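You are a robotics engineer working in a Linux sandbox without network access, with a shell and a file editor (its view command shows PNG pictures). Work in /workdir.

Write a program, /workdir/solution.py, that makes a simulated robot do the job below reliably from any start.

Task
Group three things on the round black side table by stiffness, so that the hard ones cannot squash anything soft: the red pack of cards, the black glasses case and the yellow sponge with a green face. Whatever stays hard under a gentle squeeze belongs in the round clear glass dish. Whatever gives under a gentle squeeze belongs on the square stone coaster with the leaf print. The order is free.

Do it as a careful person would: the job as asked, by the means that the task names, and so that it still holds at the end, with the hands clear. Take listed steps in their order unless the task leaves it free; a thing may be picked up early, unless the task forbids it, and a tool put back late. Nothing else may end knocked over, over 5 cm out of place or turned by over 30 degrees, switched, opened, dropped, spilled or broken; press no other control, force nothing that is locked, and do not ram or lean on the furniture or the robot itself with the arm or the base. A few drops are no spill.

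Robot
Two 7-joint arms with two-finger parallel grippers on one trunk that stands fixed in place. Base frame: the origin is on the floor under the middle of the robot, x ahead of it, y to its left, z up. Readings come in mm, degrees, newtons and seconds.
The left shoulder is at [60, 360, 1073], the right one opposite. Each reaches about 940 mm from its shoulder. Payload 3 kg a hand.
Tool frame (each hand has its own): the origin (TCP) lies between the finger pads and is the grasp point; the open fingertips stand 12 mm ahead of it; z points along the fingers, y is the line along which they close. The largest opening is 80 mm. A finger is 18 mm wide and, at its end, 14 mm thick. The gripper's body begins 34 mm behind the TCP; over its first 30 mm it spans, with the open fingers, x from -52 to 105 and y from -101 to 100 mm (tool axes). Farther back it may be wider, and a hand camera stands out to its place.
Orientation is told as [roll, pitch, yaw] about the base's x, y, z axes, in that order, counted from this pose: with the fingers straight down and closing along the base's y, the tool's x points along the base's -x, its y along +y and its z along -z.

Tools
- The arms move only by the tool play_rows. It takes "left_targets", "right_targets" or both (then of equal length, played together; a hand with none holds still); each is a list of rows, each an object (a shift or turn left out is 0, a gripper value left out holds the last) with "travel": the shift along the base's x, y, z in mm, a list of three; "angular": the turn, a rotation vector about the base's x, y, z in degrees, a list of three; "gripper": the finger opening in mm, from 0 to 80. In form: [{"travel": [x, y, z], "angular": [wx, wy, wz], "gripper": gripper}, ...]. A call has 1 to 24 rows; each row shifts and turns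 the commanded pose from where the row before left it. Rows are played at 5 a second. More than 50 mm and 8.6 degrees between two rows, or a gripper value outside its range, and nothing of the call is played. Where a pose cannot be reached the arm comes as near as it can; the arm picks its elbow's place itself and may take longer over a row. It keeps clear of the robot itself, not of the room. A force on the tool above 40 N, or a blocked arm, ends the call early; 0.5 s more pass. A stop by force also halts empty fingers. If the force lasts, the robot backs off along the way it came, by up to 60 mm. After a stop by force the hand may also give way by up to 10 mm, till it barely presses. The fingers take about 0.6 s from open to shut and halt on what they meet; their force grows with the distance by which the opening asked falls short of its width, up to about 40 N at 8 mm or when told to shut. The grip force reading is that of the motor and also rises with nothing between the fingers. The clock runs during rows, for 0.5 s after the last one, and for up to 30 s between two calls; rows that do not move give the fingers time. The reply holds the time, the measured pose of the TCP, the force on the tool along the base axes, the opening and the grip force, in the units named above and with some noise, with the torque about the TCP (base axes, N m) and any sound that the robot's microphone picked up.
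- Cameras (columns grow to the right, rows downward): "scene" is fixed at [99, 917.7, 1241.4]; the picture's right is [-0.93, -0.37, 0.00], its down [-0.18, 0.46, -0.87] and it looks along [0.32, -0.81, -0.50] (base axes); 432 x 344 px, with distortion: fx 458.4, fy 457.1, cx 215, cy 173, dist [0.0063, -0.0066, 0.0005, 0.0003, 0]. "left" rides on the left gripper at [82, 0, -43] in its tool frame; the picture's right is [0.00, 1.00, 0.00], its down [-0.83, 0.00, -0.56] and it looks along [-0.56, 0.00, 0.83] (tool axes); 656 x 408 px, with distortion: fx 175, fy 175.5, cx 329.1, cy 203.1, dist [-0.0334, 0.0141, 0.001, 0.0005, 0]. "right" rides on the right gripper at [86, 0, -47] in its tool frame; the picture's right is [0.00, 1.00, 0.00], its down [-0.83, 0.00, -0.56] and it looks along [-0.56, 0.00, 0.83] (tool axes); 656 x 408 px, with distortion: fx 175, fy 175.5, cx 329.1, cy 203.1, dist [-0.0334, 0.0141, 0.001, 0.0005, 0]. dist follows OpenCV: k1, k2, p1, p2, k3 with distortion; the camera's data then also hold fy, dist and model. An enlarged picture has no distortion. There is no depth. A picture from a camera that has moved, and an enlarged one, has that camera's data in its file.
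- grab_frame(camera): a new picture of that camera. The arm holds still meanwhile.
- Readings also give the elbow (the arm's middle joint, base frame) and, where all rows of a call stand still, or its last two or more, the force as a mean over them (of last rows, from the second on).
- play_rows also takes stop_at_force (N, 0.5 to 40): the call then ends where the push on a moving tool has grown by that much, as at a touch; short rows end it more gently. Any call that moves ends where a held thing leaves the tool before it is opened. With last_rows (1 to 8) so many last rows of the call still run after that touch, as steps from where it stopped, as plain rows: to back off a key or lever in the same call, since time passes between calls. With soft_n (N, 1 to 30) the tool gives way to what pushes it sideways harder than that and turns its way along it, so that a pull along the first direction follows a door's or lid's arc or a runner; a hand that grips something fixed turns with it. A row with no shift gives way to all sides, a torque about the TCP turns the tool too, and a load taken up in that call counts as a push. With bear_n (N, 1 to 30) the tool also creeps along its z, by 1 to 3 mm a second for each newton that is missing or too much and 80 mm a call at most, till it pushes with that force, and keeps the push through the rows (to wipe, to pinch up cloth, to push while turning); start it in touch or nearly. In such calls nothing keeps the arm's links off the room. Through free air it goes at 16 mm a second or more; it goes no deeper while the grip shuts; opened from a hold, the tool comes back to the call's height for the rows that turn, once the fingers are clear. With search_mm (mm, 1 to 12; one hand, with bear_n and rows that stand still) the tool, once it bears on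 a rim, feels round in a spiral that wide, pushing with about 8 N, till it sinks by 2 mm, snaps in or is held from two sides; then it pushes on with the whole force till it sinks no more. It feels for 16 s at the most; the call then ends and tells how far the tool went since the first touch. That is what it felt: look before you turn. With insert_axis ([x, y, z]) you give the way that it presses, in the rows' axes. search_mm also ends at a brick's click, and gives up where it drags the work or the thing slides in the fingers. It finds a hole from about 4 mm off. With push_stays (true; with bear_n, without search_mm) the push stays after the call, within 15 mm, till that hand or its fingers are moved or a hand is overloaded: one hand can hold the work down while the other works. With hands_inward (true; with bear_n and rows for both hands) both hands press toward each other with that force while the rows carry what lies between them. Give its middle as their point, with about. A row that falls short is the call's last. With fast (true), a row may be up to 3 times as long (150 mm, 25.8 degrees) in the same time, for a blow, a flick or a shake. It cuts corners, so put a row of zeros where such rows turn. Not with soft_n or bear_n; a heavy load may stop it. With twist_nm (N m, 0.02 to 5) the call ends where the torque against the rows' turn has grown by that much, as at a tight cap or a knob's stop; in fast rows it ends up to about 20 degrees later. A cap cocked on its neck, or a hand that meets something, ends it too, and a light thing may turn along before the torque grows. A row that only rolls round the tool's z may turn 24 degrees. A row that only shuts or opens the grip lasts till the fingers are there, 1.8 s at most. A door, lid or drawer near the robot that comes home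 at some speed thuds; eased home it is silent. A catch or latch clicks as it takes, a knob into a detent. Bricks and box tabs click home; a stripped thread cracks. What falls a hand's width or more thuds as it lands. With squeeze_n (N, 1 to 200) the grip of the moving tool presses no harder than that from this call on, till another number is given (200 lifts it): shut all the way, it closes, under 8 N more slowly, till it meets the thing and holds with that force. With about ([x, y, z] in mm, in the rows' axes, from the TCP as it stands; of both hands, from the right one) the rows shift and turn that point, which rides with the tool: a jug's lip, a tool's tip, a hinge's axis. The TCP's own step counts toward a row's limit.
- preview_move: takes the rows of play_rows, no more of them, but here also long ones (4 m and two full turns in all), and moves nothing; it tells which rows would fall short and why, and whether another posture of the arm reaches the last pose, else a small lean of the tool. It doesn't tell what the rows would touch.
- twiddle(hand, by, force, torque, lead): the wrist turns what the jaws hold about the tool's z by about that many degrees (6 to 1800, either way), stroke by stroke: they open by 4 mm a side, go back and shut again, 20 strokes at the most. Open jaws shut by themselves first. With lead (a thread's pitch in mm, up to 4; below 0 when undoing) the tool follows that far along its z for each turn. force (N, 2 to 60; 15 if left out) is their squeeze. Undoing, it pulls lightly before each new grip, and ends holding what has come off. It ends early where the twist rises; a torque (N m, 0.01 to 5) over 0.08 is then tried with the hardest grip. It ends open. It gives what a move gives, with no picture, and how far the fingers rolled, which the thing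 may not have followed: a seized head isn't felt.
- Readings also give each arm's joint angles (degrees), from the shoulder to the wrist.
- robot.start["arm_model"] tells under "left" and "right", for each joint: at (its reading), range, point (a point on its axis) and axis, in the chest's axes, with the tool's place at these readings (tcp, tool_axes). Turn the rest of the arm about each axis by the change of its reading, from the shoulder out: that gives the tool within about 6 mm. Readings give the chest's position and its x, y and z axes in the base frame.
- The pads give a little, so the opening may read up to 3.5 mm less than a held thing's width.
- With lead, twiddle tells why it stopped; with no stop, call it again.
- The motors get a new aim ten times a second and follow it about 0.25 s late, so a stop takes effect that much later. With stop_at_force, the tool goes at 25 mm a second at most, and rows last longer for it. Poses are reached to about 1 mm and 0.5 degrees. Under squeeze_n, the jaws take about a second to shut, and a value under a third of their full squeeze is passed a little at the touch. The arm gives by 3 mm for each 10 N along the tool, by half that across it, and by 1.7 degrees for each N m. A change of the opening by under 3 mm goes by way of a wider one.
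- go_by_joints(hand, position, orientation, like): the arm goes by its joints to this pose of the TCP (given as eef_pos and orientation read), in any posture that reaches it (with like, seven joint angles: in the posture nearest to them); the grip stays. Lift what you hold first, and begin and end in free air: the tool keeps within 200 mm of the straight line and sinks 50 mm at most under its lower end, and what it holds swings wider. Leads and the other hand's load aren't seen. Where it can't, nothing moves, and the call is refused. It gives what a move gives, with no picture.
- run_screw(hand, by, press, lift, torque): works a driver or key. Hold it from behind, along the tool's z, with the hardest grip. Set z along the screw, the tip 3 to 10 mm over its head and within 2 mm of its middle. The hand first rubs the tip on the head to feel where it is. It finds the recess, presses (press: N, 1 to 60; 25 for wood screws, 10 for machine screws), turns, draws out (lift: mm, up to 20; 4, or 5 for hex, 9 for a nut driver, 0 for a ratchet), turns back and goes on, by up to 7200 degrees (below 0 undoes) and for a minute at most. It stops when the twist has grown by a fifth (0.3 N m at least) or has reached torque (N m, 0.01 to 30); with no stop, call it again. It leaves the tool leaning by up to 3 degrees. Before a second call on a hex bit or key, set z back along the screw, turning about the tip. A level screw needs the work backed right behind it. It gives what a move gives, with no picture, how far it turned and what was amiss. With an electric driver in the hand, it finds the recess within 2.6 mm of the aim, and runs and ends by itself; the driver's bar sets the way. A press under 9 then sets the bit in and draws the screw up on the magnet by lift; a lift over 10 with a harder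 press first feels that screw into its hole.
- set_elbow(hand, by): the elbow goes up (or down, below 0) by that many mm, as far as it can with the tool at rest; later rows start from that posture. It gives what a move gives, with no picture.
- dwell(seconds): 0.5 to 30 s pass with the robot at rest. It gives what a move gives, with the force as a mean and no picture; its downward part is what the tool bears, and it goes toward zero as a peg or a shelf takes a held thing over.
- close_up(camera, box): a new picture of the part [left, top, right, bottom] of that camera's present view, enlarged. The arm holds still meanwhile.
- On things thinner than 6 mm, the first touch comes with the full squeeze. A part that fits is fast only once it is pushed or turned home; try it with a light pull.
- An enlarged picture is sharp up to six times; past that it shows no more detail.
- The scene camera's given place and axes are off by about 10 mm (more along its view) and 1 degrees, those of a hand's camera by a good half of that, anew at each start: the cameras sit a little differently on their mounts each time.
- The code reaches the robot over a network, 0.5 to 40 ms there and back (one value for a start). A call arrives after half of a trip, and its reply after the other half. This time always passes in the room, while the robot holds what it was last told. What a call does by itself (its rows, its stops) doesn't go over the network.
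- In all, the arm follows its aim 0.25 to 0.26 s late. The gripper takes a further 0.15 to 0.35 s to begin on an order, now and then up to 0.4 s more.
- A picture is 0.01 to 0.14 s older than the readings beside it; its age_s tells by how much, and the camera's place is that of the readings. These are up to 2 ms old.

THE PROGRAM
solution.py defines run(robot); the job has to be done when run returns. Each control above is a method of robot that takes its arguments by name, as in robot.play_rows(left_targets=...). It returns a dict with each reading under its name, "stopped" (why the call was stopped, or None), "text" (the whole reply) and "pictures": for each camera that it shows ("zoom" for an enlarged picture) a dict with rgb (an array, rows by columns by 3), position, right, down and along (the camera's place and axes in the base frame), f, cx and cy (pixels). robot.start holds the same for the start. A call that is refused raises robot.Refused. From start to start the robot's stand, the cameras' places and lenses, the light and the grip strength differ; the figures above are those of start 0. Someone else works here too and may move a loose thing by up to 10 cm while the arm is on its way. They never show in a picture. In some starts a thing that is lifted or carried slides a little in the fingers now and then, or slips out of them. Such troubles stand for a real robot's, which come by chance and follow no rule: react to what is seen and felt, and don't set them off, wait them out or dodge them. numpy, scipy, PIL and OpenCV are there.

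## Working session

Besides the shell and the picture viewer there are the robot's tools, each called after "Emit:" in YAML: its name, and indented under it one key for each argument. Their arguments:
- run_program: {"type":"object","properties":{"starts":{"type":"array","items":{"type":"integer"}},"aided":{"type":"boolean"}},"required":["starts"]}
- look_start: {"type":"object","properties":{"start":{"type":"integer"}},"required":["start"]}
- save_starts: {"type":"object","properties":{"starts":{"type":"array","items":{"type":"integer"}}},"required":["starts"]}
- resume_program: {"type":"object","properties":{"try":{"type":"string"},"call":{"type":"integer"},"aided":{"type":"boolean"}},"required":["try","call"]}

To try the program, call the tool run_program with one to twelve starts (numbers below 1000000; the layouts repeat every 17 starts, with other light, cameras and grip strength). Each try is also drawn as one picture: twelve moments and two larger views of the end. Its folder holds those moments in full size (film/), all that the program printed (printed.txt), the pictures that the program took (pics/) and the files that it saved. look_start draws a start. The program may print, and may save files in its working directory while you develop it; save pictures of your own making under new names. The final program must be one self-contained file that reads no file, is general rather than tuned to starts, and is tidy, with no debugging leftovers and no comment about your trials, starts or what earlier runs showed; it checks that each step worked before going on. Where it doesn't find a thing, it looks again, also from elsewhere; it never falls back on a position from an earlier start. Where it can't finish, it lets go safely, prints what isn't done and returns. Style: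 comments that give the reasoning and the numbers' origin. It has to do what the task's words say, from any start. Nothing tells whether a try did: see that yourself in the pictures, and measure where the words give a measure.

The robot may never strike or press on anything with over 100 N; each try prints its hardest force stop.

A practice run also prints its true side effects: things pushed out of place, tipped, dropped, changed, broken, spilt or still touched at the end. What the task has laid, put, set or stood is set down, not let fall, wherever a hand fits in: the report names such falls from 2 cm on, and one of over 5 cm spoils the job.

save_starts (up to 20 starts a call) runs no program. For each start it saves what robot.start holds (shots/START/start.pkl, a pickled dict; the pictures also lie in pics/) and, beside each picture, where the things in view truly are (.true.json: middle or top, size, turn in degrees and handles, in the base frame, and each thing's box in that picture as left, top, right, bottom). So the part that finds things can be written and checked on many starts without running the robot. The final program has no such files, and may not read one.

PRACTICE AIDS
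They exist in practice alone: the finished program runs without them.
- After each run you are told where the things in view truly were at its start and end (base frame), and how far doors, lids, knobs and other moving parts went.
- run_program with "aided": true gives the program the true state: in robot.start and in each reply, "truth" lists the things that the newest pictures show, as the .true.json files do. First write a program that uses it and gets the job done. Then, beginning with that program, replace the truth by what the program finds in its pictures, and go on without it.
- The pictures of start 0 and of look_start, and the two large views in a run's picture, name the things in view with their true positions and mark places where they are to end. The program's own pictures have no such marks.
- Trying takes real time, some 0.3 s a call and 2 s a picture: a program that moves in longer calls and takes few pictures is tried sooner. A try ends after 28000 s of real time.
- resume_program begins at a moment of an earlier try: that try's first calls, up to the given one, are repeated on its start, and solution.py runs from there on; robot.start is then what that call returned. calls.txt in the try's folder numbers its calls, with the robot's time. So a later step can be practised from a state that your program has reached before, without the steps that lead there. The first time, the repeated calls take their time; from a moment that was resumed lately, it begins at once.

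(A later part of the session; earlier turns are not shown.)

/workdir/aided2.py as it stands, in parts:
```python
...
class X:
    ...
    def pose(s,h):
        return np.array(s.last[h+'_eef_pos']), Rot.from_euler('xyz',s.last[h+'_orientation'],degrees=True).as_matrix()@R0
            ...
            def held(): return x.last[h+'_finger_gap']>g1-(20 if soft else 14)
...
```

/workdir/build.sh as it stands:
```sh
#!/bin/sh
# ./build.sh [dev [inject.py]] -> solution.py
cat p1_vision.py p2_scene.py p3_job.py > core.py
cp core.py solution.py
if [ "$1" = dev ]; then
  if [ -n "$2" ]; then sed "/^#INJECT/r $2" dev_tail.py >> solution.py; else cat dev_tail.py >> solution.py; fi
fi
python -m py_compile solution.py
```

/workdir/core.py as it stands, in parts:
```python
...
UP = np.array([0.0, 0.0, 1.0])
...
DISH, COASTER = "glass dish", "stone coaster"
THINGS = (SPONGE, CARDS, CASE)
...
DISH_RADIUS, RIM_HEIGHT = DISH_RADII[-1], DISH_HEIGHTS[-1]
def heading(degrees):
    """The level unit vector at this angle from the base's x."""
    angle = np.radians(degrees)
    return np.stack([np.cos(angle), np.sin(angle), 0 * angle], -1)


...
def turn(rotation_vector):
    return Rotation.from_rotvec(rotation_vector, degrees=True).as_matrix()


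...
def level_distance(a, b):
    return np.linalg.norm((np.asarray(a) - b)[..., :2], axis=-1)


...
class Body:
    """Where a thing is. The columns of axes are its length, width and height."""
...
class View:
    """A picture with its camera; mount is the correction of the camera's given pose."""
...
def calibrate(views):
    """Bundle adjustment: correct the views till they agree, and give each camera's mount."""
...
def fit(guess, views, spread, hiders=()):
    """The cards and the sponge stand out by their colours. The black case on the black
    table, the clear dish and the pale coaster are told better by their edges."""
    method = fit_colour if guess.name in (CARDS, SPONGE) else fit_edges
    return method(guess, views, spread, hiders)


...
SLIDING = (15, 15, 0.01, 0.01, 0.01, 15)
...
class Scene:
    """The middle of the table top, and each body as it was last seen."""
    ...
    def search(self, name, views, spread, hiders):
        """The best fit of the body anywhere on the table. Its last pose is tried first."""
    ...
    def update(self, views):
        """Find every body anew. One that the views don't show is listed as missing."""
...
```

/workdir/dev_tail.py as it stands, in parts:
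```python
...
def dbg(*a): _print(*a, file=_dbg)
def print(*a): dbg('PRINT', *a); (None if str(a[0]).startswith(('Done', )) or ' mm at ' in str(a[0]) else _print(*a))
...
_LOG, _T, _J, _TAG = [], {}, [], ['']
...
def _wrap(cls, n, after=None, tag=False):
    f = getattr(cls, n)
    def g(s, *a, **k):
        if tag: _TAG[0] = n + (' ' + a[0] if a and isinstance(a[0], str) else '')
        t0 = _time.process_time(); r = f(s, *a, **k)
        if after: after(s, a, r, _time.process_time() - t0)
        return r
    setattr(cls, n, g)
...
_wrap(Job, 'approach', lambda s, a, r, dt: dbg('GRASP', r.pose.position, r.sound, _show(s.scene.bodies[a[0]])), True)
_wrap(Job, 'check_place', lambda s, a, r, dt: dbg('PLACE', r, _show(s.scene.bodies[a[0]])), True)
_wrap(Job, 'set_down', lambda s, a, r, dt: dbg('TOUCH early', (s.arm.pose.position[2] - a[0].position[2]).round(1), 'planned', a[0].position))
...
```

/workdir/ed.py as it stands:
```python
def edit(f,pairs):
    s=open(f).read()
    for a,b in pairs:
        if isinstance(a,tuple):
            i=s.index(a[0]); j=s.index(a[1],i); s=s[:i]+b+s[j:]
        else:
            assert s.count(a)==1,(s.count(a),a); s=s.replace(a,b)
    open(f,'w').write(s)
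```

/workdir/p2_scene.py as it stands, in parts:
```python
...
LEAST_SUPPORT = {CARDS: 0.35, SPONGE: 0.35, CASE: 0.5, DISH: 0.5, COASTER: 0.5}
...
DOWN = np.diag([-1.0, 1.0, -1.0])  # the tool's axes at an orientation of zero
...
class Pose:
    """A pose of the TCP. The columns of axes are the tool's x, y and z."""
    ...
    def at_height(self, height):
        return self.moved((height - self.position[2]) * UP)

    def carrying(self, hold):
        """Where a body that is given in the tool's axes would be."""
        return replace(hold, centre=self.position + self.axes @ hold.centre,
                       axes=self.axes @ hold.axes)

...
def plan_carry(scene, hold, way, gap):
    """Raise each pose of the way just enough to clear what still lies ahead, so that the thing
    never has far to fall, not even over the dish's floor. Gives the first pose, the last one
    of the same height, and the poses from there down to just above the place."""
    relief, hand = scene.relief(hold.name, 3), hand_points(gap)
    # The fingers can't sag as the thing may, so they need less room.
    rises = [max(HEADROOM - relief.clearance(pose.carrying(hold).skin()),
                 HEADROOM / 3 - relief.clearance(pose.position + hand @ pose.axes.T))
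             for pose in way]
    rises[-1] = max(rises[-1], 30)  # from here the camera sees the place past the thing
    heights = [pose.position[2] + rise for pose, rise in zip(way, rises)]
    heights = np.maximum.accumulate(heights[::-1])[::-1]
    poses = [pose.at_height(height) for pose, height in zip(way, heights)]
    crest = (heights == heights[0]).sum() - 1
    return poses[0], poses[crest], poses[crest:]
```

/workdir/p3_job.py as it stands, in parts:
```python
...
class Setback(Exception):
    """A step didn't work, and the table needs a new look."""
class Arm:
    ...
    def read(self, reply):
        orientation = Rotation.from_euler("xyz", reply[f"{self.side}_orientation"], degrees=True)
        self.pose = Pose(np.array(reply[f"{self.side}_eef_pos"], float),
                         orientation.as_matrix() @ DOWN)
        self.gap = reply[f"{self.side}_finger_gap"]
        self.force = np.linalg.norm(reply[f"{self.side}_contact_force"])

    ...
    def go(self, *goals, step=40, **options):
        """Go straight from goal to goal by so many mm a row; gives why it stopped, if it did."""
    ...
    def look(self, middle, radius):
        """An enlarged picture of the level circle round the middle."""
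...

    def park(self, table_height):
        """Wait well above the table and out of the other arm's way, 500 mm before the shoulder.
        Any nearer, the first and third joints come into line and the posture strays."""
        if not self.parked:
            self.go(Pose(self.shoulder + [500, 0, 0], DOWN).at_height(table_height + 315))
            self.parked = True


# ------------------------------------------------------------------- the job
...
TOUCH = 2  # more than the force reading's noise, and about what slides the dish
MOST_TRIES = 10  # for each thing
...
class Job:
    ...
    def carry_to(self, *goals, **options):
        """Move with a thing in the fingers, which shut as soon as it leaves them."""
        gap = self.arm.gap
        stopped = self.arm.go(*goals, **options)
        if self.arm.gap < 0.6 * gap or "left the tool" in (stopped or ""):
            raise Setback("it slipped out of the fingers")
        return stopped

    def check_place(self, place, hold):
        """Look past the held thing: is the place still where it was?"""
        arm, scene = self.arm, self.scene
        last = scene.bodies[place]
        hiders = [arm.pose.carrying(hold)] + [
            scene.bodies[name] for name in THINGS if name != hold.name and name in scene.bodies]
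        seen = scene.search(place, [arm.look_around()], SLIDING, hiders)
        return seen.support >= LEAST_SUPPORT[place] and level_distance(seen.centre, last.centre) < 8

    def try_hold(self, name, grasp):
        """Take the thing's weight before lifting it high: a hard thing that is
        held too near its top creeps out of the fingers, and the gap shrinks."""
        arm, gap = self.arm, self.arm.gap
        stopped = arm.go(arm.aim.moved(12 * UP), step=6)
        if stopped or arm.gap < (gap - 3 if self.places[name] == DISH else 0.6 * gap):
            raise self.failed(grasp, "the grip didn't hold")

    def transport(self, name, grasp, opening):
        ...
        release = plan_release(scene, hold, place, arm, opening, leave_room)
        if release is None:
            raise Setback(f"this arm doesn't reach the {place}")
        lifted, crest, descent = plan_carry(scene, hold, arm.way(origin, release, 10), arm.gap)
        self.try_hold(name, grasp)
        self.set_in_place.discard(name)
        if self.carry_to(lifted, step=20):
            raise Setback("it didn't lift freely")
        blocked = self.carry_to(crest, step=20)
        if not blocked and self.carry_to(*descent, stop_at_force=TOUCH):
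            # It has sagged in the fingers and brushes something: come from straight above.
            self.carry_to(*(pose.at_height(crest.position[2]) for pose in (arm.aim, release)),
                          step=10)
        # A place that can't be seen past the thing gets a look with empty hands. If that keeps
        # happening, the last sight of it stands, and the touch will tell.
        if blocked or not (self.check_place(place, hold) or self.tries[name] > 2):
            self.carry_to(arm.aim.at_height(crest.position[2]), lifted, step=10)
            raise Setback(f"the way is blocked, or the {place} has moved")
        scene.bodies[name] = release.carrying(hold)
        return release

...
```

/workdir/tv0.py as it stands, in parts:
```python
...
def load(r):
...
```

```bash
cd /workdir && for s in 0 1 2 14; do echo == $s; grep -e CARRY -e PLACE -e TOUCH -e PRINT -e "stopped in" runs/024_start$s/dbg.txt | grep -v set_down | sed 's/  */ /g' | cut -c1-230; done
```

```text
== 0
PRINT The sponge gives: 62 mm at 2 N, 50 mm at 8 N.
CARRY z [617 617 617 617 617 617 617 617 617 617 617 617 617 617 617 617 595 595] fall [55 55 51 41 28 21 18 18 18 18 18 18 18 18 18 52 30 30]
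PLACE True stone coaster [465.2 -75.4 538.9] yaw 17 tilt 0 sup 0.89 ERR [ 0.2 0.6 -1.1] true yaw -163.0 tilt 0
TOUCH early 0.2 planned [464.9 -75.7 564.9]
PRINT The pack of cards stays hard: 67 mm at 2 N, 66 mm at 8 N.
CARRY z [618 618 618 618 618 618 618 618 618 618 618 618 618 616 614 610 608 604 600 596] fall [67 66 31 27 23 21 21 20 20 19 19 18 19 20 20 20 20 19 23 32]
PLACE True glass dish [472.7 93. 578.2] yaw -1 tilt 0 sup 0.86 ERR [-0.3 -1. -0.8] true yaw -160.0 tilt 0
TOUCH early 3.3 planned [500.3 69.9 566.1]
PRINT The glasses case stays hard: 73 mm at 2 N, 72 mm at 8 N.
CARRY z [617 617 617 617 617 617 617 617 617 617 617 617 617 616 616 614 611 608 606 606 606 606] fall [62 62 62 62 43 30 22 19 18 18 18 19 18 18 19 20 20 20 20 23 26 30]
 87 transport glasses case l [640. 31.5 616.6] [ 0. 0. -105.] gap 48.5 F [-0.5, -0.1, -0.6] t 176.9 stopped in row 4 (left hand): the held thing left the tool; the commanded pose is now the 
PRINT The glasses case needs another try: it slipped out of the fingers.
CARRY z [622 622 622 622 622 622 621 620 619 619 618 618 618 617 616 616 614 613 612 611 609 609 609] fall [64 64 34 21 19 19 19 19 19 19 19 18 19 19 19 19 19 19 19 19 19 23 31]
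 112 transport glasses case r [618.3 19.5 622.1] [ 6. -10. 80.] gap 33.4 F [0.0, 0.9, 0.5] t 227.2 stopped in row 4 (right hand): the held thing left the tool; the commanded pose is now the
PRINT The glasses case needs another try: it slipped out of the fingers.
CARRY z [619 619 619 619 619 618 618 617 617 616 616 615 614 612 610 607 605 605 605 605] fall [63 63 21 18 18 18 19 18 18 18 20 19 19 19 19 19 19 21 24 33]
 137 transport glasses case l [624.6 23.9 618.8] [ 0. -0. -87.] gap 35.6 F [-0.1, -0.6, -0.6] t 277.0 stopped in row 4 (left hand): the held thing left the tool; the commanded pose is now the 
PRINT The glasses case needs another try: it slipped out of the fingers.
CARRY z [617 617 617 617 617 617 617 617 617 616 616 616 614 612 610 607 606 606 606 606] fall [62 25 19 18 18 18 18 18 18 20 18 19 19 19 19 19 20 22 25 33]
PLACE True glass dish [472.8 92.7 578.2] yaw -1 tilt 0 sup 0.80 ERR [-0.2 -1.3 -0.8] true yaw -160.0 tilt 0
TOUCH early 2.5 planned [462.2 114.6 576. ]
PRINT Done: the sponge rests in its place, the stone coaster.
PRINT Done: the pack of cards rests in its place, the glass dish.
PRINT Done: the glasses case rests in its place, the glass dish.
== 1
PRINT The sponge gives: 59 mm at 2 N, 49 mm at 8 N.
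CARRY z [620 620 620 620 620 620 620 620 620 620 620 620 620 619 619 619 618 597 597] fall [55 55 52 43 33 22 19 18 18 18 18 18 18 18 18 18 51 30 30]
PLACE True stone coaster [500. -40.9 540.5] yaw 17 tilt 0 sup 1.00 ERR [ 0. -0.9 0.5] true yaw -163.0 tilt 0
TOUCH early -3.2 planned [500.3 -41.1 566.7]
PRINT The pack of cards stays hard: 66 mm at 2 N, 66 mm at 8 N.
CARRY z [620 620 620 620 620 620 620 620 620 620 620 620 620 620 620 619 619 619 619 613 603 598 598 598 598 598] fall [68 59 27 26 26 26 26 26 25 25 24 21 20 18 19 18 20 18 22 26 25 26 31 31 31 31]
PLACE True glass dish [508.4 129.3 579.8] yaw 1 tilt 0 sup 0.82 ERR [0.4 0.3 0.8] true yaw -160.0 tilt 0
TOUCH early -0.2 planned [474. 141.4 568. ]
PRINT The glasses case stays hard: 72 mm at 2 N, 71 mm at 8 N.
CARRY z [620 620 620 620 620 620 620 620 620 620 620 620 619 618 615 610 605 605] fall [63 63 63 63 63 46 28 22 19 18 18 18 19 21 23 23 26 31]
PLACE True glass dish [508.3 129.6 579.8] yaw 1 tilt 0 sup 0.82 ERR [0.3 0.6 0.8] true yaw -160.0 tilt 0
TOUCH early -1.9 planned [527.8 122.3 575.2]
PRINT Done: the sponge rests in its place, the stone coaster.
PRINT Done: the pack of cards rests in its place, the glass dish.
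PRINT Done: the glasses case rests in its place, the glass dish.
== 2
PRINT The sponge gives: 62 mm at 2 N, 48 mm at 8 N.
CARRY z [619 619 619 619 619 619 619 619 619 619 619 619 619 619 619 619 618 597 597] fall [55 55 50 43 30 22 18 18 18 18 18 18 18 18 18 18 51 30 30]
PLACE False stone coaster [535.2 -75.6 540.8] yaw 17 tilt 0 sup 0.98 ERR [0.2 0.4 0.8] true yaw -163.0 tilt 0
PRINT The sponge needs another try: the way is blocked, or the stone coaster has moved.
 39 let_go l [542.6 94.9 563.5] [ 0. 0. -135.] gap 45.2 F [0.8, -1.3, 0.4] t 99.8 stopped in row 16 (left hand): the force on the tool changed by as much as was asked; the 
CARRY z [620 620 620 620 620 620 620 620 620 620 620 620 620 620 620 618 597 597] fall [55 55 51 41 28 21 19 19 18 18 18 18 18 18 18 51 30 30]
PLACE True stone coaster [534.9 -74.9 540.8] yaw 17 tilt 0 sup 0.99 ERR [-0.1 1.1 0.8] true yaw -163.0 tilt 0
TOUCH early -3.4 planned [534.8 -74.6 567.1]
PRINT The pack of cards stays hard: 66 mm at 2 N, 66 mm at 8 N.
CARRY z [618 618 618 618 618 618 618 618 618 618 618 618 618 618 618 618 618 618 617 609 600 597 597 597 597 597 597] fall [67 61 59 26 26 26 26 25 25 25 24 23 22 21 19 18 18 18 23 26 25 28 32 32 32 32 32]
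PLACE True glass dish [543.1 94.4 580. ] yaw -5 tilt 0 sup 0.82 ERR [-0.9 0.4 1. ] true yaw -160.0 tilt 0
TOUCH early -0.8 planned [515. 117.5 567.5]
PRINT The glasses case stays hard: 63 mm at 2 N, 63 mm at 8 N.
CARRY z [621 621 621 621 621 621 621 621 621 621 621 621 620 618 617 613 606 606] fall [65 64 64 64 45 37 24 21 19 18 18 19 20 20 22 23 25 31]
PLACE True glass dish [545. 94.2 580. ] yaw -6 tilt 0 sup 0.81 ERR [0. 0.2 1. ] true yaw -160.0 tilt 0
TOUCH early -3.6 planned [559.1 82.5 575.6]
PRINT Done: the sponge rests in its place, the stone coaster.
PRINT Done: the pack of cards rests in its place, the glass dish.
PRINT Done: the glasses case rests in its place, the glass dish.
== 14
PRINT The sponge gives: 59 mm at 2 N, 48 mm at 8 N.
CARRY z [619 619 619 619 619 619 619 619 619 619 619 618 618 618 618 617 596 596] fall [55 55 49 39 29 20 18 18 18 18 18 18 18 18 18 51 30 30]
PLACE True stone coaster [535.4 -75.2 540.2] yaw 17 tilt 0 sup 0.94 ERR [0.4 0.8 0.2] true yaw -163.0 tilt 0
TOUCH early -2.8 planned [535.2 -75. 565.6]
PRINT The pack of cards stays hard: 66 mm at 2 N, 66 mm at 8 N.
CARRY z [618 618 618 618 618 618 618 618 618 618 618 618 618 618 618 618 618 618 618 613 604 597 597 597 597 597 597] fall [67 62 33 31 30 29 29 28 26 25 24 23 21 20 18 19 18 19 19 25 25 26 30 32 32 32 32]
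PLACE False glass dish [544.1 94.7 579.4] yaw -0 tilt 0 sup 0.84 ERR [0.1 0.7 0.4] true yaw -160.0 tilt 0
PRINT The pack of cards needs another try: the way is blocked, or the glass dish has moved.
 67 let_go r [655.9 -97.5 554.9] [ 0. 0. 45.] gap 65.4 F [-0.1, -0.2, -1.0] t 152.4 stopped in row 18 (right hand): the force on the tool changed by as much as was asked; the
CARRY z [618 618 618 618 618 618 618 618 618 618 618 618 618 618 618 618 618 618 618 615 604 597 597 597 597 597 597] fall [67 63 59 26 26 26 26 26 25 25 24 23 21 21 19 18 19 19 19 24 25 25 30 32 32 31 31]
PLACE False glass dish [543.7 94.7 579.4] yaw -2 tilt 0 sup 0.93 ERR [-0.3 0.7 0.4] true yaw -160.0 tilt 0
PRINT The pack of cards needs another try: the way is blocked, or the glass dish has moved.
 97 let_go r [657.6 -98. 562.8] [ 0. 0. 46.] gap 65.4 F [0.2, 0.2, -0.7] t 212.7 stopped in row 16 (right hand): the force on the tool changed by as much as was asked; the
CARRY z [618 618 618 618 618 618 618 618 618 618 618 618 618 618 618 618 618 618 618 615 606 597 597 597 597 597 597] fall [67 67 63 31 30 29 29 29 26 26 24 23 23 21 19 19 18 18 19 24 26 24 31 32 32 32 32]
PLACE False glass dish [544. 94.2 579.4] yaw -2 tilt 0 sup 0.85 ERR [0. 0.2 0.4] true yaw -160.0 tilt 0
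TOUCH early -1.3 planned [512.3 112.5 566.9]
PRINT The glasses case stays hard: 64 mm at 2 N, 63 mm at 8 N.
CARRY z [620 620 620 620 620 620 620 620 620 620 620 620 617 615 611 605 605] fall [63 63 63 63 44 31 22 19 19 18 19 19 20 22 24 25 32]
PLACE True glass dish [546.1 94.5 579.4] yaw -3 tilt 0 sup 0.85 ERR [0.1 0.5 0.4] true yaw -160.0 tilt 0
TOUCH early -2.6 planned [561.6 85.7 574.5]
PRINT Done: the sponge rests in its place, the stone coaster.
PRINT Done: the pack of cards rests in its place, the glass dish.
PRINT Done: the glasses case rests in its place, the glass dish.
```

```bash
cd /workdir && cat > tk0.py <<'E'
import pickle,sys,numpy as np,cv2
ims=[]
for run in sys.argv[1:]:
    st,L=pickle.load(open(f'runs/{run}/log.pkl','rb'))
    for i,(n,tag,k,o) in enumerate(L):
        if n=='grab_frame' and tag.startswith('check_place'):
            im=o['pictures'][k['camera']]['rgb'].copy(); im=(255*(im/255)**.7).astype(np.uint8)
            cv2.putText(im,f'{run} {i}',(5,20),0,.6,(255,255,0),2); ims.append(im)
while len(ims)%3: ims.append(ims[0]*0)
m=np.vstack([np.hstack(ims[i:i+3]) for i in range(0,len(ims),3)])
cv2.imwrite('v/a.png',cv2.resize(m,None,fx=.8,fy=.8,interpolation=cv2.INTER_AREA)[...,::-1])
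E
python tk0.py 024_start2 024_start14
```

```text
(no output)
```

View /workdir/v/a.png

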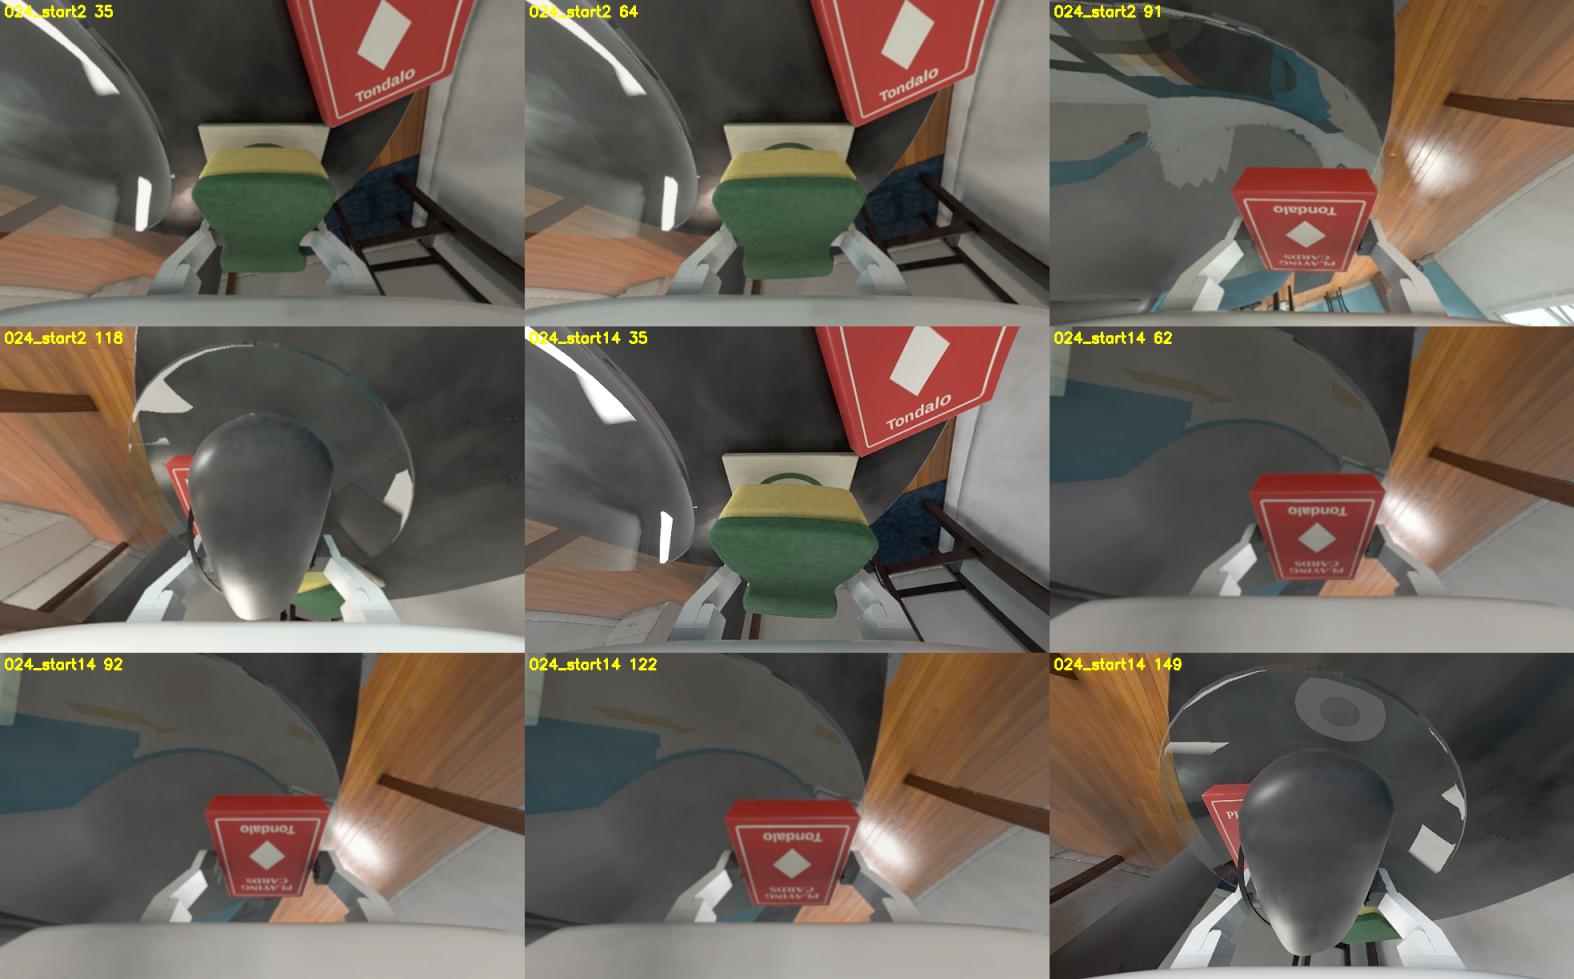

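```bash
cd /workdir && cat > tk1.py <<'E'
import pickle,glob,numpy as np
N=('pack of cards','glasses case','sponge','glass dish','stone coaster');n=0;starts=set()
for f in sorted(glob.glob('runs/*/log.pkl')):
    try: st,L=pickle.load(open(f,'rb'))
    except Exception as e: continue
    T={t['name']:np.array(t['centre']) for t in st.get('truth',[]) if t['name'] in N}
    if not T: continue
    n+=1; starts.add(f.split('start')[1].split('/')[0]); touched=False
    for i,e in enumerate(L):
        nm,tag,k,o=e
        if nm=='play_rows' and ('squeeze_n' in k or 'bear_n' in k or o.get('stopped')): touched=True
        for t in o.get('truth',[]):
            if t['name'] in N:
                c=np.array(t['centre'])
                if t['name'] in T and np.linalg.norm(c-T[t['name']])>8 and (not touched or t['name'] in N[3:]): print(f,i,tag,t['name'],T[t['name']],c)
                T[t['name']]=c
        if str(tag).startswith('approach') and nm=='close_up': pass
        if str(tag).startswith('look_over') and nm=='close_up' and len({t['name'] for t in o.get('truth',[])}&set(N))==5: touched=False
print(n,len(starts))
E
python tk1.py
```

```text
runs/016_start46/log.pkl 11 survey sponge [544.  94. 557.] [533. 113. 557.]
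runs/016_start46/log.pkl 11 survey glass dish [544.  94. 557.] [535. 111. 557.]
runs/016_start48/log.pkl 53 approach sponge sponge [542. -54. 574.] [547. -61. 563.]
runs/017_start45/log.pkl 82 slide_clear pack of cards glass dish [508. 129. 557.] [504. 136. 557.]
runs/017_start45/log.pkl 95 slide_clear pack of cards glass dish [504. 136. 557.] [499. 143. 557.]
runs/017_start45/log.pkl 223 transport pack of cards glass dish [494. 144. 557.] [482. 144. 557.]
runs/017_start45/log.pkl 261 transport pack of cards glass dish [475. 143. 557.] [465. 141. 557.]
runs/023_start53/log.pkl 82 squeeze pack of cards glass dish [544.  94. 557.] [551.  87. 557.]
runs/023_start53/log.pkl 156 squeeze pack of cards glass dish [556.  81. 557.] [567.  67. 557.]
runs/023_start53/log.pkl 177 squeeze pack of cards glass dish [567.  66. 557.] [571.  55. 557.]
90 63
```

```bash
cd /workdir && export OMP_NUM_THREADS=1 && cat > tk2.py <<'E'
import pickle,sys,numpy as np
from core import *
np.set_printoptions(suppress=True,precision=2,linewidth=200)
rng=np.random.default_rng(0)
for run in sys.argv[1:]:
    st,L=pickle.load(open(f'runs/{run}/log.pkl','rb'))
    sv=[View(o['pictures']['zoom'],k['camera']) for n,tag,k,o in L if n=='close_up' and tag=='survey'][:8]
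    m=calibrate([sv[i] for i in (0,1,2,4,5,6,3,7)])
    T={t['name']:t for t in st['truth']}
    for i,(n,tag,k,o) in enumerate(L):
        T.update({t['name']:t for t in o.get('truth',[])})
        if n=='grab_frame' and tag.startswith('check_place'):
            place=tag[12:]; v=View(o['pictures'][k['camera']],k['camera'],m[k['camera']])
            B={nm:Body(nm,np.array(T[nm]['centre'])+(22*UP if nm==DISH else 0),turn((T[nm].get('yaw') or 0)*UP)) for nm in (*THINGS,DISH,COASTER)}
            hid=[B[x] for x in THINGS]
            sc=Scene.__new__(Scene); sc.middle=B[DISH].centre+[29,-58,-44]; sc.bodies=dict(B)
            out=[]
            for d in (0,20,40,70,100):
                b=replace(B[place],centre=B[place].centre+d*heading(rng.uniform(0,360))); sc.bodies[place]=b
                f=fit(b,[v],SLIDING,hid); s=sc.search(place,[v],SLIDING,hid)
                out.append(f'{d}: {f.support:.2f}/{level_distance(f.centre,b.centre):.0f} s {s.support:.2f}/{level_distance(s.centre,B[place].centre):.0f}')
            print(run[4:],i,place[-6:],' | '.join(out))
E
python tk2.py 024_start0 024_start1 024_start2 024_start14
```

```text
start0 35 oaster 0: 0.51/5 s 0.51/5 | 20: 0.18/14 s 0.51/5 | 40: 0.26/3 s 0.51/5 | 70: 0.04/8 s 0.51/5 | 100: 0.09/11 s 0.51/5
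start0 62 s dish 0: 0.69/1 s 0.69/1 | 20: 0.82/11 s 0.82/9 | 40: 0.51/19 s 0.51/32 | 70: 0.36/7 s 0.44/84 | 100: 0.25/8 s 0.44/84
start0 163 s dish 0: 0.59/3 s 0.59/3 | 20: 0.36/2 s 0.61/3 | 40: 0.60/11 s 0.60/43 | 70: 0.33/2 s 0.61/3 | 100: 0.64/5 s 0.64/95
start1 35 oaster 0: 0.92/2 s 0.92/2 | 20: 0.25/7 s 0.92/2 | 40: 0.00/0 s 0.92/2 | 70: 0.12/6 s 0.92/2 | 100: 0.02/5 s 0.92/2
start1 62 s dish 0: 0.75/1 s 0.75/1 | 20: 0.40/5 s 0.40/21 | 40: 0.56/10 s 0.56/30 | 70: 0.57/5 s 0.57/70 | 100: 0.58/8 s 0.58/96
start1 89 s dish 0: 0.78/2 s 0.78/2 | 20: 0.49/7 s 0.49/26 | 40: 0.41/6 s 0.41/40 | 70: 0.20/3 s 0.28/223 | 100: 0.21/6 s 0.21/106
start2 35 oaster 0: 0.35/4 s 0.35/4 | 20: 0.19/7 s 0.19/17 | 40: 0.00/0 s 0.00/40 | 70: 0.00/0 s 0.00/70 | 100: 0.00/0 s 0.00/100
start2 64 oaster 0: 0.88/4 s 0.88/4 | 20: 0.31/14 s 0.88/4 | 40: 0.04/2 s 0.88/4 | 70: 0.04/4 s 0.88/4 | 100: 0.24/12 s 0.88/4
start2 91 s dish 0: 0.89/3 s 0.89/3 | 20: 0.51/3 s 0.51/23 | 40: 0.51/2 s 0.51/41 | 70: 0.35/1 s 0.53/55 | 100: 0.47/10 s 0.47/108
start2 118 s dish 0: 0.87/1 s 0.87/1 | 20: 0.41/2 s 0.41/21 | 40: 0.32/3 s 0.32/41 | 70: 0.50/1 s 0.50/69 | 100: 0.59/18 s 0.59/118
start14 35 oaster 0: 0.93/3 s 0.93/3 | 20: 0.53/12 s 0.93/3 | 40: 0.02/3 s 0.93/3 | 70: 0.52/6 s 0.93/3 | 100: 0.02/2 s 0.93/3
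start14 62 s dish 0: 0.40/6 s 0.40/6 | 20: 0.50/6 s 0.50/25 | 40: 0.39/2 s 0.39/42 | 70: 0.19/4 s 0.27/31 | 100: 0.12/3 s 0.27/31
start14 92 s dish 0: 0.41/5 s 0.41/5 | 20: 0.27/8 s 0.27/20 | 40: 0.36/9 s 0.36/33 | 70: 0.51/3 s 0.51/68 | 100: 0.26/3 s 0.26/97
start14 122 s dish 0: 0.47/5 s 0.47/5 | 20: 0.27/8 s 0.27/20 | 40: 0.20/3 s 0.30/33 | 70: 0.28/2 s 0.28/70 | 100: 0.26/11 s 0.26/98
start14 149 s dish 0: 0.80/2 s 0.80/2 | 20: 0.29/5 s 0.53/228 | 40: 0.40/4 s 0.53/228 | 70: 0.64/23 s 0.64/51 | 100: 0.31/7 s 0.53/228
```

```bash
cd /workdir && cat > e2.py <<'E'
from ed import edit
edit('p3_job.py',[
(('    def park(self','            self.parked = True'),
'''    def park(self, table_height):
        """Wait well above the table and out of the other arm's way, with the camera turned to
        the table. Nearer to the shoulder than 500 mm, the first and third joints would come
        into line and let the posture stray."""
        if not self.parked:
            axes = turn(-self.sign * 90 * UP) @ turn([0, -25, 0]) @ DOWN
            self.go(Pose(self.shoulder + [500, 0, 0], axes).at_height(table_height + 315))
'''),
(('    def check_place(self','    def try_hold'),
'''    def has_moved(self, place, held):
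        """Whether the waiting hand's camera shows the place clearly somewhere else. If the
        working hand hides it, the last sight of it stands, and the touch will tell."""
        scene, last = self.scene, self.scene.bodies[place]
        watcher = next(arm for arm in self.arms if arm is not self.arm)
        views = [watcher.look(last.centre, DISH_RADIUS + 100)]
        hiders = [held] + [body for name, body in scene.bodies.items()
                           if name in THINGS and name != held.name]
        there = fit(last, views, SLIDING, hiders)
        best = scene.search(place, views, SLIDING, hiders)
        return (level_distance(best.centre, last.centre) > 12
                and best.support > max(LEAST_SUPPORT[place], there.support + 0.15))

'''),
(('        blocked = self.carry_to(crest','        scene.bodies[name] = release.carrying(hold)'),
'''        if self.carry_to(crest, step=20) or self.has_moved(place, crest.carrying(hold)):
            self.carry_to(lifted, step=20)
            raise Setback(f"the way is blocked, or the {place} has moved")
        if self.carry_to(*descent, stop_at_force=TOUCH):
            # It has sagged in the fingers and brushes something: come from straight above.
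            self.carry_to(*(pose.at_height(crest.position[2]) for pose in (arm.aim, release)),
                          step=10)
'''),
])
edit('p2_scene.py',[
('''    rises[-1] = max(rises[-1], 30)  # from here the camera sees the place past the thing
''',''),
])
s=open('dev_tail.py').read()
i=s.index("_wrap(Job, 'check_place'"); j=s.index('\n',i)
s=s[:i]+"""_wrap(Job, 'has_moved', lambda s, a, r, dt: dbg('MOVED', r, round(dt, 1)), True)
def _watch(s, a, r, dt):
    t = _TAG[0]; _TAG[0] = 'watch ' + s.places[a[0]]; next(x for x in s.arms if x is not s.arm).look(s.scene.bodies[s.places[a[0]]].centre, 205); _TAG[0] = t
_wrap(Job, 'try_hold', _watch)"""+s[j:]
open('dev_tail.py','w').write(s)
E
python e2.py && ./build.sh dev && awk 'length>100' core.py
```

```text
(no output)
```

Emit:
run_program:
  starts: [3,4,5,14]
  aided: true

```text
start 3: the program ran to its end; ended at 221 s after 109 calls; force stops 0; side effects: none; picture: runs/025_start3/film.png
truly, at the start (base frame, mm): sponge middle [473.0, 94.0, 557.0]; stone coaster middle [465.0, -76.0, 540.0], turned -163.0 degrees; pack of cards middle [583.0, -95.0, 544.0], turned -45.0 degrees; glass dish middle [473.0, 94.0, 557.0], turned -160.0 degrees; glasses case middle [647.0, 32.0, 555.0], turned -105.0 degrees
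truly, at the end (base frame, mm): sponge middle [464.0, -76.0, 561.0]; stone coaster middle [465.0, -76.0, 540.0], turned -163.0 degrees; pack of cards middle [445.0, 112.0, 557.0], turned -30.0 degrees; glass dish middle [475.0, 94.0, 557.0], turned -160.0 degrees; glasses case middle [497.0, 82.0, 570.0], turned -120.0 degrees

start 4: the program ran to its end; ended at 220 s after 109 calls; force stops 0; side effects: none; picture: runs/025_start4/film.png
truly, at the start (base frame, mm): sponge middle [508.0, 129.0, 557.0]; stone coaster middle [500.0, -40.0, 540.0], turned -163.0 degrees; pack of cards middle [619.0, -60.0, 544.0], turned -45.0 degrees; glass dish middle [508.0, 129.0, 557.0], turned -160.0 degrees; glasses case middle [682.0, 67.0, 555.0], turned -105.0 degrees
truly, at the end (base frame, mm): sponge middle [500.0, -40.0, 561.0]; stone coaster middle [500.0, -40.0, 540.0], turned -163.0 degrees; pack of cards middle [489.0, 156.0, 557.0], turned -49.0 degrees; glass dish middle [510.0, 128.0, 557.0], turned -160.0 degrees; glasses case middle [526.0, 111.0, 569.0], turned -139.0 degrees

start 5: the program ran to its end; ended at 231 s after 110 calls; force stops 0; side effects: none; picture: runs/025_start5/film.png
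truly, at the start (base frame, mm): sponge middle [544.0, 94.0, 557.0]; stone coaster middle [535.0, -76.0, 540.0], turned -163.0 degrees; pack of cards middle [654.0, -95.0, 544.0], turned -45.0 degrees; glass dish middle [544.0, 94.0, 557.0], turned -160.0 degrees; glasses case middle [718.0, 32.0, 555.0], turned -105.0 degrees
truly, at the end (base frame, mm): sponge middle [536.0, -76.0, 561.0]; stone coaster middle [535.0, -76.0, 540.0], turned -163.0 degrees; pack of cards middle [572.0, 72.0, 556.0], turned -41.0 degrees; glass dish middle [545.0, 93.0, 557.0], turned -160.0 degrees; glasses case middle [522.0, 113.0, 568.0], turned -131.0 degrees

start 14: the program ran to its end; ended at 221 s after 110 calls; force stops 0; side effects: none; picture: runs/025_start14/film.png
truly, at the start (base frame, mm): sponge middle [544.0, 94.0, 557.0]; stone coaster middle [535.0, -76.0, 540.0], turned -163.0 degrees; pack of cards middle [654.0, -95.0, 544.0], turned -45.0 degrees; glass dish middle [544.0, 94.0, 557.0], turned -160.0 degrees; glasses case middle [718.0, 32.0, 555.0], turned -105.0 degrees
truly, at the end (base frame, mm): sponge middle [536.0, -74.0, 561.0]; stone coaster middle [535.0, -76.0, 540.0], turned -163.0 degrees; pack of cards middle [515.0, 111.0, 556.0], turned -30.0 degrees; glass dish middle [543.0, 94.0, 557.0], turned -160.0 degrees; glasses case middle [561.0, 85.0, 570.0], turned -120.0 degrees
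```

```bash
cd /workdir && export OMP_NUM_THREADS=1 && for s in 3 5; do grep -e CARRY -e MOVED -e TOUCH -e "stopped in" runs/025_start$s/dbg.txt | grep -v set_down | sed 's/  */ /g' | cut -c1-230; done; cat > tk0.py <<'E'
import pickle,sys,numpy as np,cv2
ims=[]
for run in sys.argv[1:]:
    st,L=pickle.load(open(f'runs/{run}/log.pkl','rb'))
    for i,(n,tag,k,o) in enumerate(L):
        if n=='close_up' and tag.startswith(('has_moved','watch')):
            im=o['pictures']['zoom']['rgb'].copy(); im=(255*(im/255)**.7).astype(np.uint8)
            f=260/max(im.shape[:2]); im=cv2.resize(im,None,fx=f,fy=f,interpolation=cv2.INTER_AREA); c=np.zeros((200,262,3),np.uint8); c[:im.shape[0],:im.shape[1]]=im[:200]
            cv2.putText(c,f'{run[4:]} {i} {tag[:5]}',(5,14),0,.45,(255,255,0),1); ims.append(c)
while len(ims)%6: ims.append(ims[0]*0)
m=np.vstack([np.hstack(ims[i:i+6]) for i in range(0,len(ims),6)])
cv2.imwrite('v/a.png',m[...,::-1])
E
python tk0.py 025_start3 025_start4 025_start5 025_start14
sed -i "s/if n=='grab_frame' and tag.startswith('check_place'):/if n=='close_up' and tag.startswith(('has_moved','watch')):/; s/place=tag\[12:\]; v=View(o\['pictures'\]\[k\['camera'\]\]/place=tag.split(' ',1)[1]; v=View(o['pictures']['zoom']/; s/print(run\[4:\],i,/print(run[9:],tag[:5],/" tk2.py; python tk2.py 025_start3 025_start4 025_start5 025_start14
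```

```text
CARRY z [619 619 619 619 619 619 619 619 619 619 619 619 619 619 619 619 617 584 584] fall [55 55 51 44 32 23 18 18 18 18 18 18 18 18 18 18 51 18 18]
MOVED False 0.4
TOUCH early 0.9 planned [464.4 -75. 566.1]
CARRY z [617 617 617 617 617 617 617 617 617 617 617 617 617 617 617 617 617 617 617 612 603 594 590 590 590 590 590] fall [67 59 59 26 26 26 26 26 25 25 25 23 21 20 18 19 18 19 21 25 25 23 24 25 25 25 25]
MOVED False 0.1
TOUCH early -0.6 planned [442.5 113.1 566.3]
CARRY z [619 619 619 619 619 619 619 619 619 619 619 619 618 616 611 605 598] fall [63 63 63 63 46 32 22 20 19 18 19 19 20 22 23 25 25]
MOVED False 0.1
TOUCH early -3.5 planned [493.5 85.2 575. ]
CARRY z [619 619 619 619 619 619 619 619 619 619 619 619 619 619 619 618 584 584] fall [55 55 49 41 27 20 18 18 18 18 18 18 18 18 19 51 18 18]
MOVED False 0.4
TOUCH early -0.5 planned [534.9 -76.3 566.5]
 58 squeeze pack of cards r [654.4 -95.3 550.1] [-0. 0. 46.] gap 66.0 F [-0.3, 1.3, -0.5] t 134.1 2 stopped in row 3 (right hand): the held thing left the tool; the commanded pose is now the
CARRY z [618 618 618 618 618 618 618 618 618 618 618 618 618 616 614 611 609 605 601 590] fall [68 67 57 57 24 23 22 21 20 19 19 18 19 20 20 20 20 19 23 24]
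MOVED False 0.1
TOUCH early 4.0 planned [571.5 69.2 566.3]
CARRY z [620 620 620 620 620 620 620 620 620 620 619 619 618 618 617 614 610 607 605 602 600 599 599] fall [62 62 62 62 62 42 25 20 18 18 19 19 19 19 21 22 20 19 19 19 19 20 26]
MOVED False 0.1
TOUCH early -1.1 planned [516.7 115.8 575.1]
3 watch oaster 0: 0.68/1 s 0.68/1 | 20: 0.69/11 s 0.69/9 | 40: 0.25/3 s 0.68/2 | 70: 0.12/2 s 0.68/2 | 100: 0.31/12 s 0.68/2
3 has_m oaster 0: 0.68/1 s 0.68/1 | 20: 0.29/8 s 0.68/2 | 40: 0.15/4 s 0.68/2 | 70: 0.11/1 s 0.68/2 | 100: 0.06/4 s 0.68/2
3 watch s dish 0: 0.96/2 s 0.96/2 | 20: 0.27/1 s 0.96/2 | 40: 0.27/3 s 0.96/2 | 70: 0.17/3 s 0.96/2 | 100: 0.28/6 s 0.96/2
3 has_m s dish 0: 0.91/2 s 0.91/2 | 20: 0.40/6 s 0.92/2 | 40: 0.31/0 s 0.92/2 | 70: 0.34/4 s 0.92/2 | 100: 0.32/2 s 0.92/2
3 watch s dish 0: 0.83/2 s 0.83/2 | 20: 0.39/5 s 0.82/2 | 40: 0.39/2 s 0.82/2 | 70: 0.42/4 s 0.82/2 | 100: 0.37/3 s 0.82/2
3 has_m s dish 0: 0.82/3 s 0.82/3 | 20: 0.40/1 s 0.40/21 | 40: 0.36/4 s 0.36/44 | 70: 0.49/10 s 0.49/64 | 100: 0.48/2 s 0.48/102
4 watch oaster 0: 0.69/2 s 0.69/2 | 20: 0.28/6 s 0.69/3 | 40: 0.27/13 s 0.69/3 | 70: 0.11/3 s 0.69/3 | 100: 0.10/13 s 0.69/3
4 has_m oaster 0: 0.69/2 s 0.69/2 | 20: 0.30/2 s 0.69/2 | 40: 0.13/7 s 0.69/2 | 70: 0.12/4 s 0.69/2 | 100: 0.09/5 s 0.69/2
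4 watch s dish 0: 0.94/2 s 0.94/2 | 20: 0.19/1 s 0.95/2 | 40: 0.37/3 s 0.95/2 | 70: 0.26/3 s 0.95/2 | 100: 0.24/1 s 0.95/2
4 has_m s dish 0: 0.94/2 s 0.94/2 | 20: 0.35/13 s 0.93/2 | 40: 0.32/6 s 0.93/2 | 70: 0.13/5 s 0.93/2 | 100: 0.42/9 s 0.93/2
4 watch s dish 0: 0.74/2 s 0.74/2 | 20: 0.30/7 s 0.72/2 | 40: 0.30/2 s 0.72/2 | 70: 0.48/11 s 0.72/2 | 100: 0.12/4 s 0.72/2
4 has_m s dish 0: 0.79/2 s 0.79/2 | 20: 0.45/4 s 0.78/2 | 40: 0.21/5 s 0.78/2 | 70: 0.36/18 s 0.78/2 | 100: 0.30/3 s 0.78/2
5 watch oaster 0: 0.69/5 s 0.69/5 | 20: 0.30/5 s 0.70/12 | 40: 0.24/2 s 0.70/12 | 70: 0.09/5 s 0.70/12 | 100: 0.23/1 s 0.70/12
5 has_m oaster 0: 0.70/4 s 0.70/4 | 20: 0.30/5 s 0.70/12 | 40: 0.10/10 s 0.70/12 | 70: 0.11/6 s 0.70/12 | 100: 0.14/8 s 0.70/12
5 watch s dish 0: 0.93/1 s 0.93/1 | 20: 0.33/4 s 0.93/1 | 40: 0.38/4 s 0.93/1 | 70: 0.26/2 s 0.93/1 | 100: 0.22/2 s 0.93/1
5 has_m s dish 0: 0.89/2 s 0.89/2 | 20: 0.33/7 s 0.89/2 | 40: 0.22/3 s 0.89/2 | 70: 0.24/3 s 0.89/2 | 100: 0.24/1 s 0.89/2
5 watch s dish 0: 0.65/4 s 0.65/4 | 20: 0.52/7 s 0.65/4 | 40: 0.25/2 s 0.65/4 | 70: 0.17/4 s 0.65/4 | 100: 0.11/5 s 0.65/4
5 has_m s dish 0: 0.71/4 s 0.71/4 | 20: 0.28/4 s 0.68/4 | 40: 0.28/6 s 0.68/4 | 70: 0.31/3 s 0.68/4 | 100: 0.21/5 s 0.68/4
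14 watch oaster 0: 0.70/1 s 0.70/1 | 20: 0.35/11 s 0.69/8 | 40: 0.24/10 s 0.69/8 | 70: 0.12/2 s 0.69/8 | 100: 0.13/8 s 0.69/8
14 has_m oaster 0: 0.70/1 s 0.70/1 | 20: 0.34/6 s 0.70/8 | 40: 0.11/2 s 0.70/8 | 70: 0.09/5 s 0.70/8 | 100: 0.21/6 s 0.70/8
14 watch s dish 0: 0.95/1 s 0.95/1 | 20: 0.84/17 s 0.84/3 | 40: 0.56/4 s 0.95/1 | 70: 0.35/3 s 0.95/1 | 100: 0.40/3 s 0.95/1
14 has_m s dish 0: 0.94/1 s 0.94/1 | 20: 0.36/8 s 0.94/1 | 40: 0.29/5 s 0.94/1 | 70: 0.18/4 s 0.94/1 | 100: 0.32/6 s 0.94/1
14 watch s dish 0: 0.81/4 s 0.81/4 | 20: 0.40/6 s 0.80/4 | 40: 0.25/3 s 0.80/4 | 70: 0.21/7 s 0.80/4 | 100: 0.30/6 s 0.80/4
14 has_m s dish 0: 0.87/4 s 0.87/4 | 20: 0.45/5 s 0.87/4 | 40: 0.42/5 s 0.87/4 | 70: 0.19/1 s 0.87/4 | 100: 0.19/3 s 0.87/4
```

View /workdir/v/a.png

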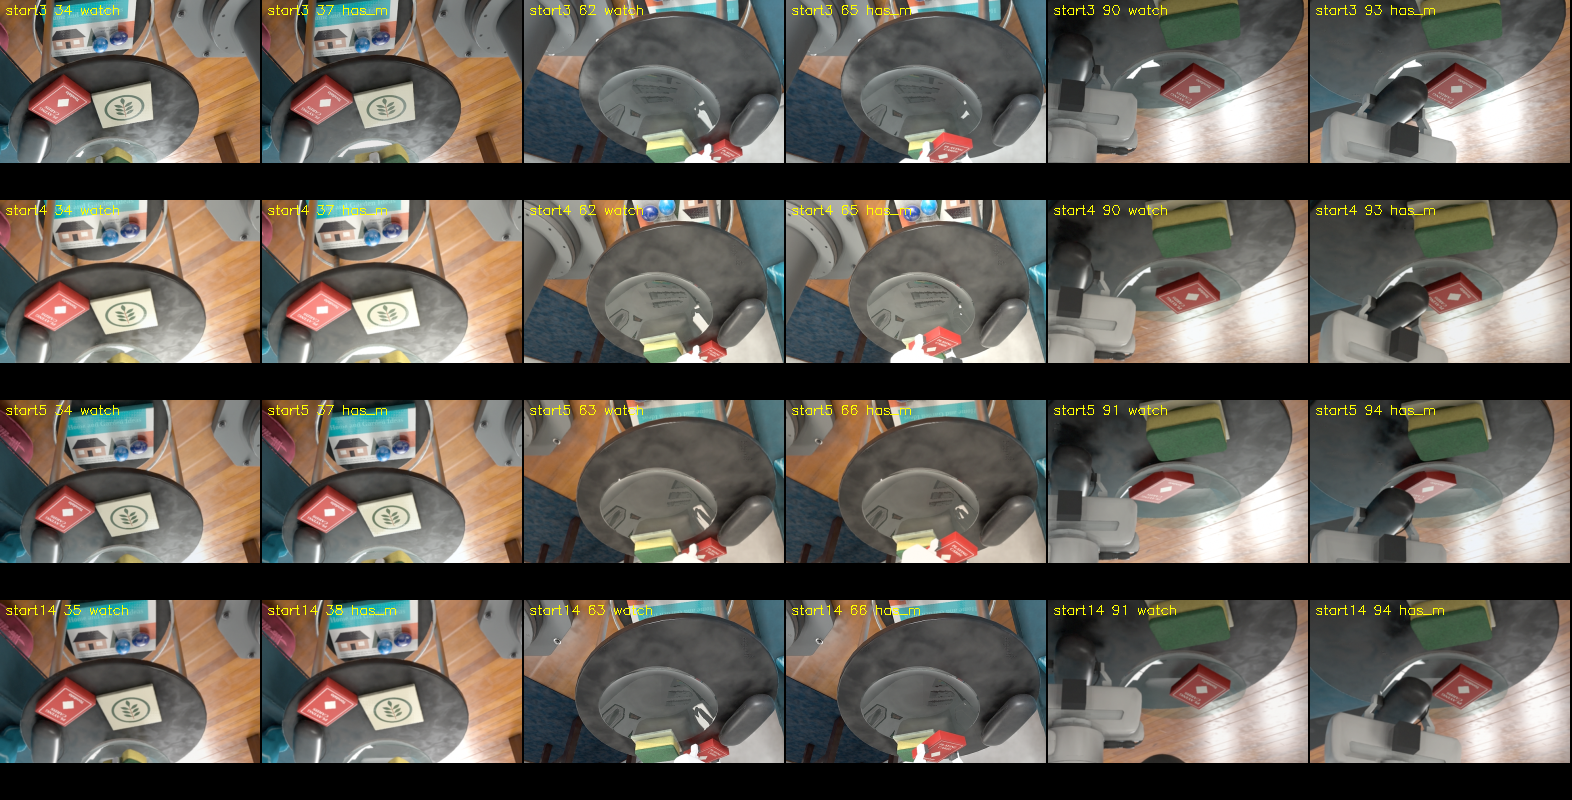

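```bash
cd /workdir && cat > e3.py <<'E'
from ed import edit
edit('p3_job.py',[
('''        return (level_distance(best.centre, last.centre) > 12
                and best.support > max(LEAST_SUPPORT[place], there.support + 0.15))
''','''        # One slanting view is good to some 12 mm, and must be clearly better than clutter.
        return (level_distance(best.centre, last.centre) > 15
                and best.support > max(LEAST_SUPPORT[place], there.support) + 0.12)
'''),
('''        if self.carry_to(crest, step=20) or self.has_moved(place, crest.carrying(hold)):
''','''        blocked = self.carry_to(crest, step=20)
        # In the later tries that look is left out, lest a false alarm should hold up the job.
        if blocked or (self.tries[name] < MOST_TRIES / 2
                       and self.has_moved(place, crest.carrying(hold))):
'''),
])
s=open('dev_tail.py').read()
i=s.index("def _watch"); j=s.index('\n',s.index("_wrap(Job, 'try_hold'"))
open('dev_tail.py','w').write(s[:i]+s[j+1:])
E
python e3.py && ./build.sh dev inject.py
```

```text
(no output)
```

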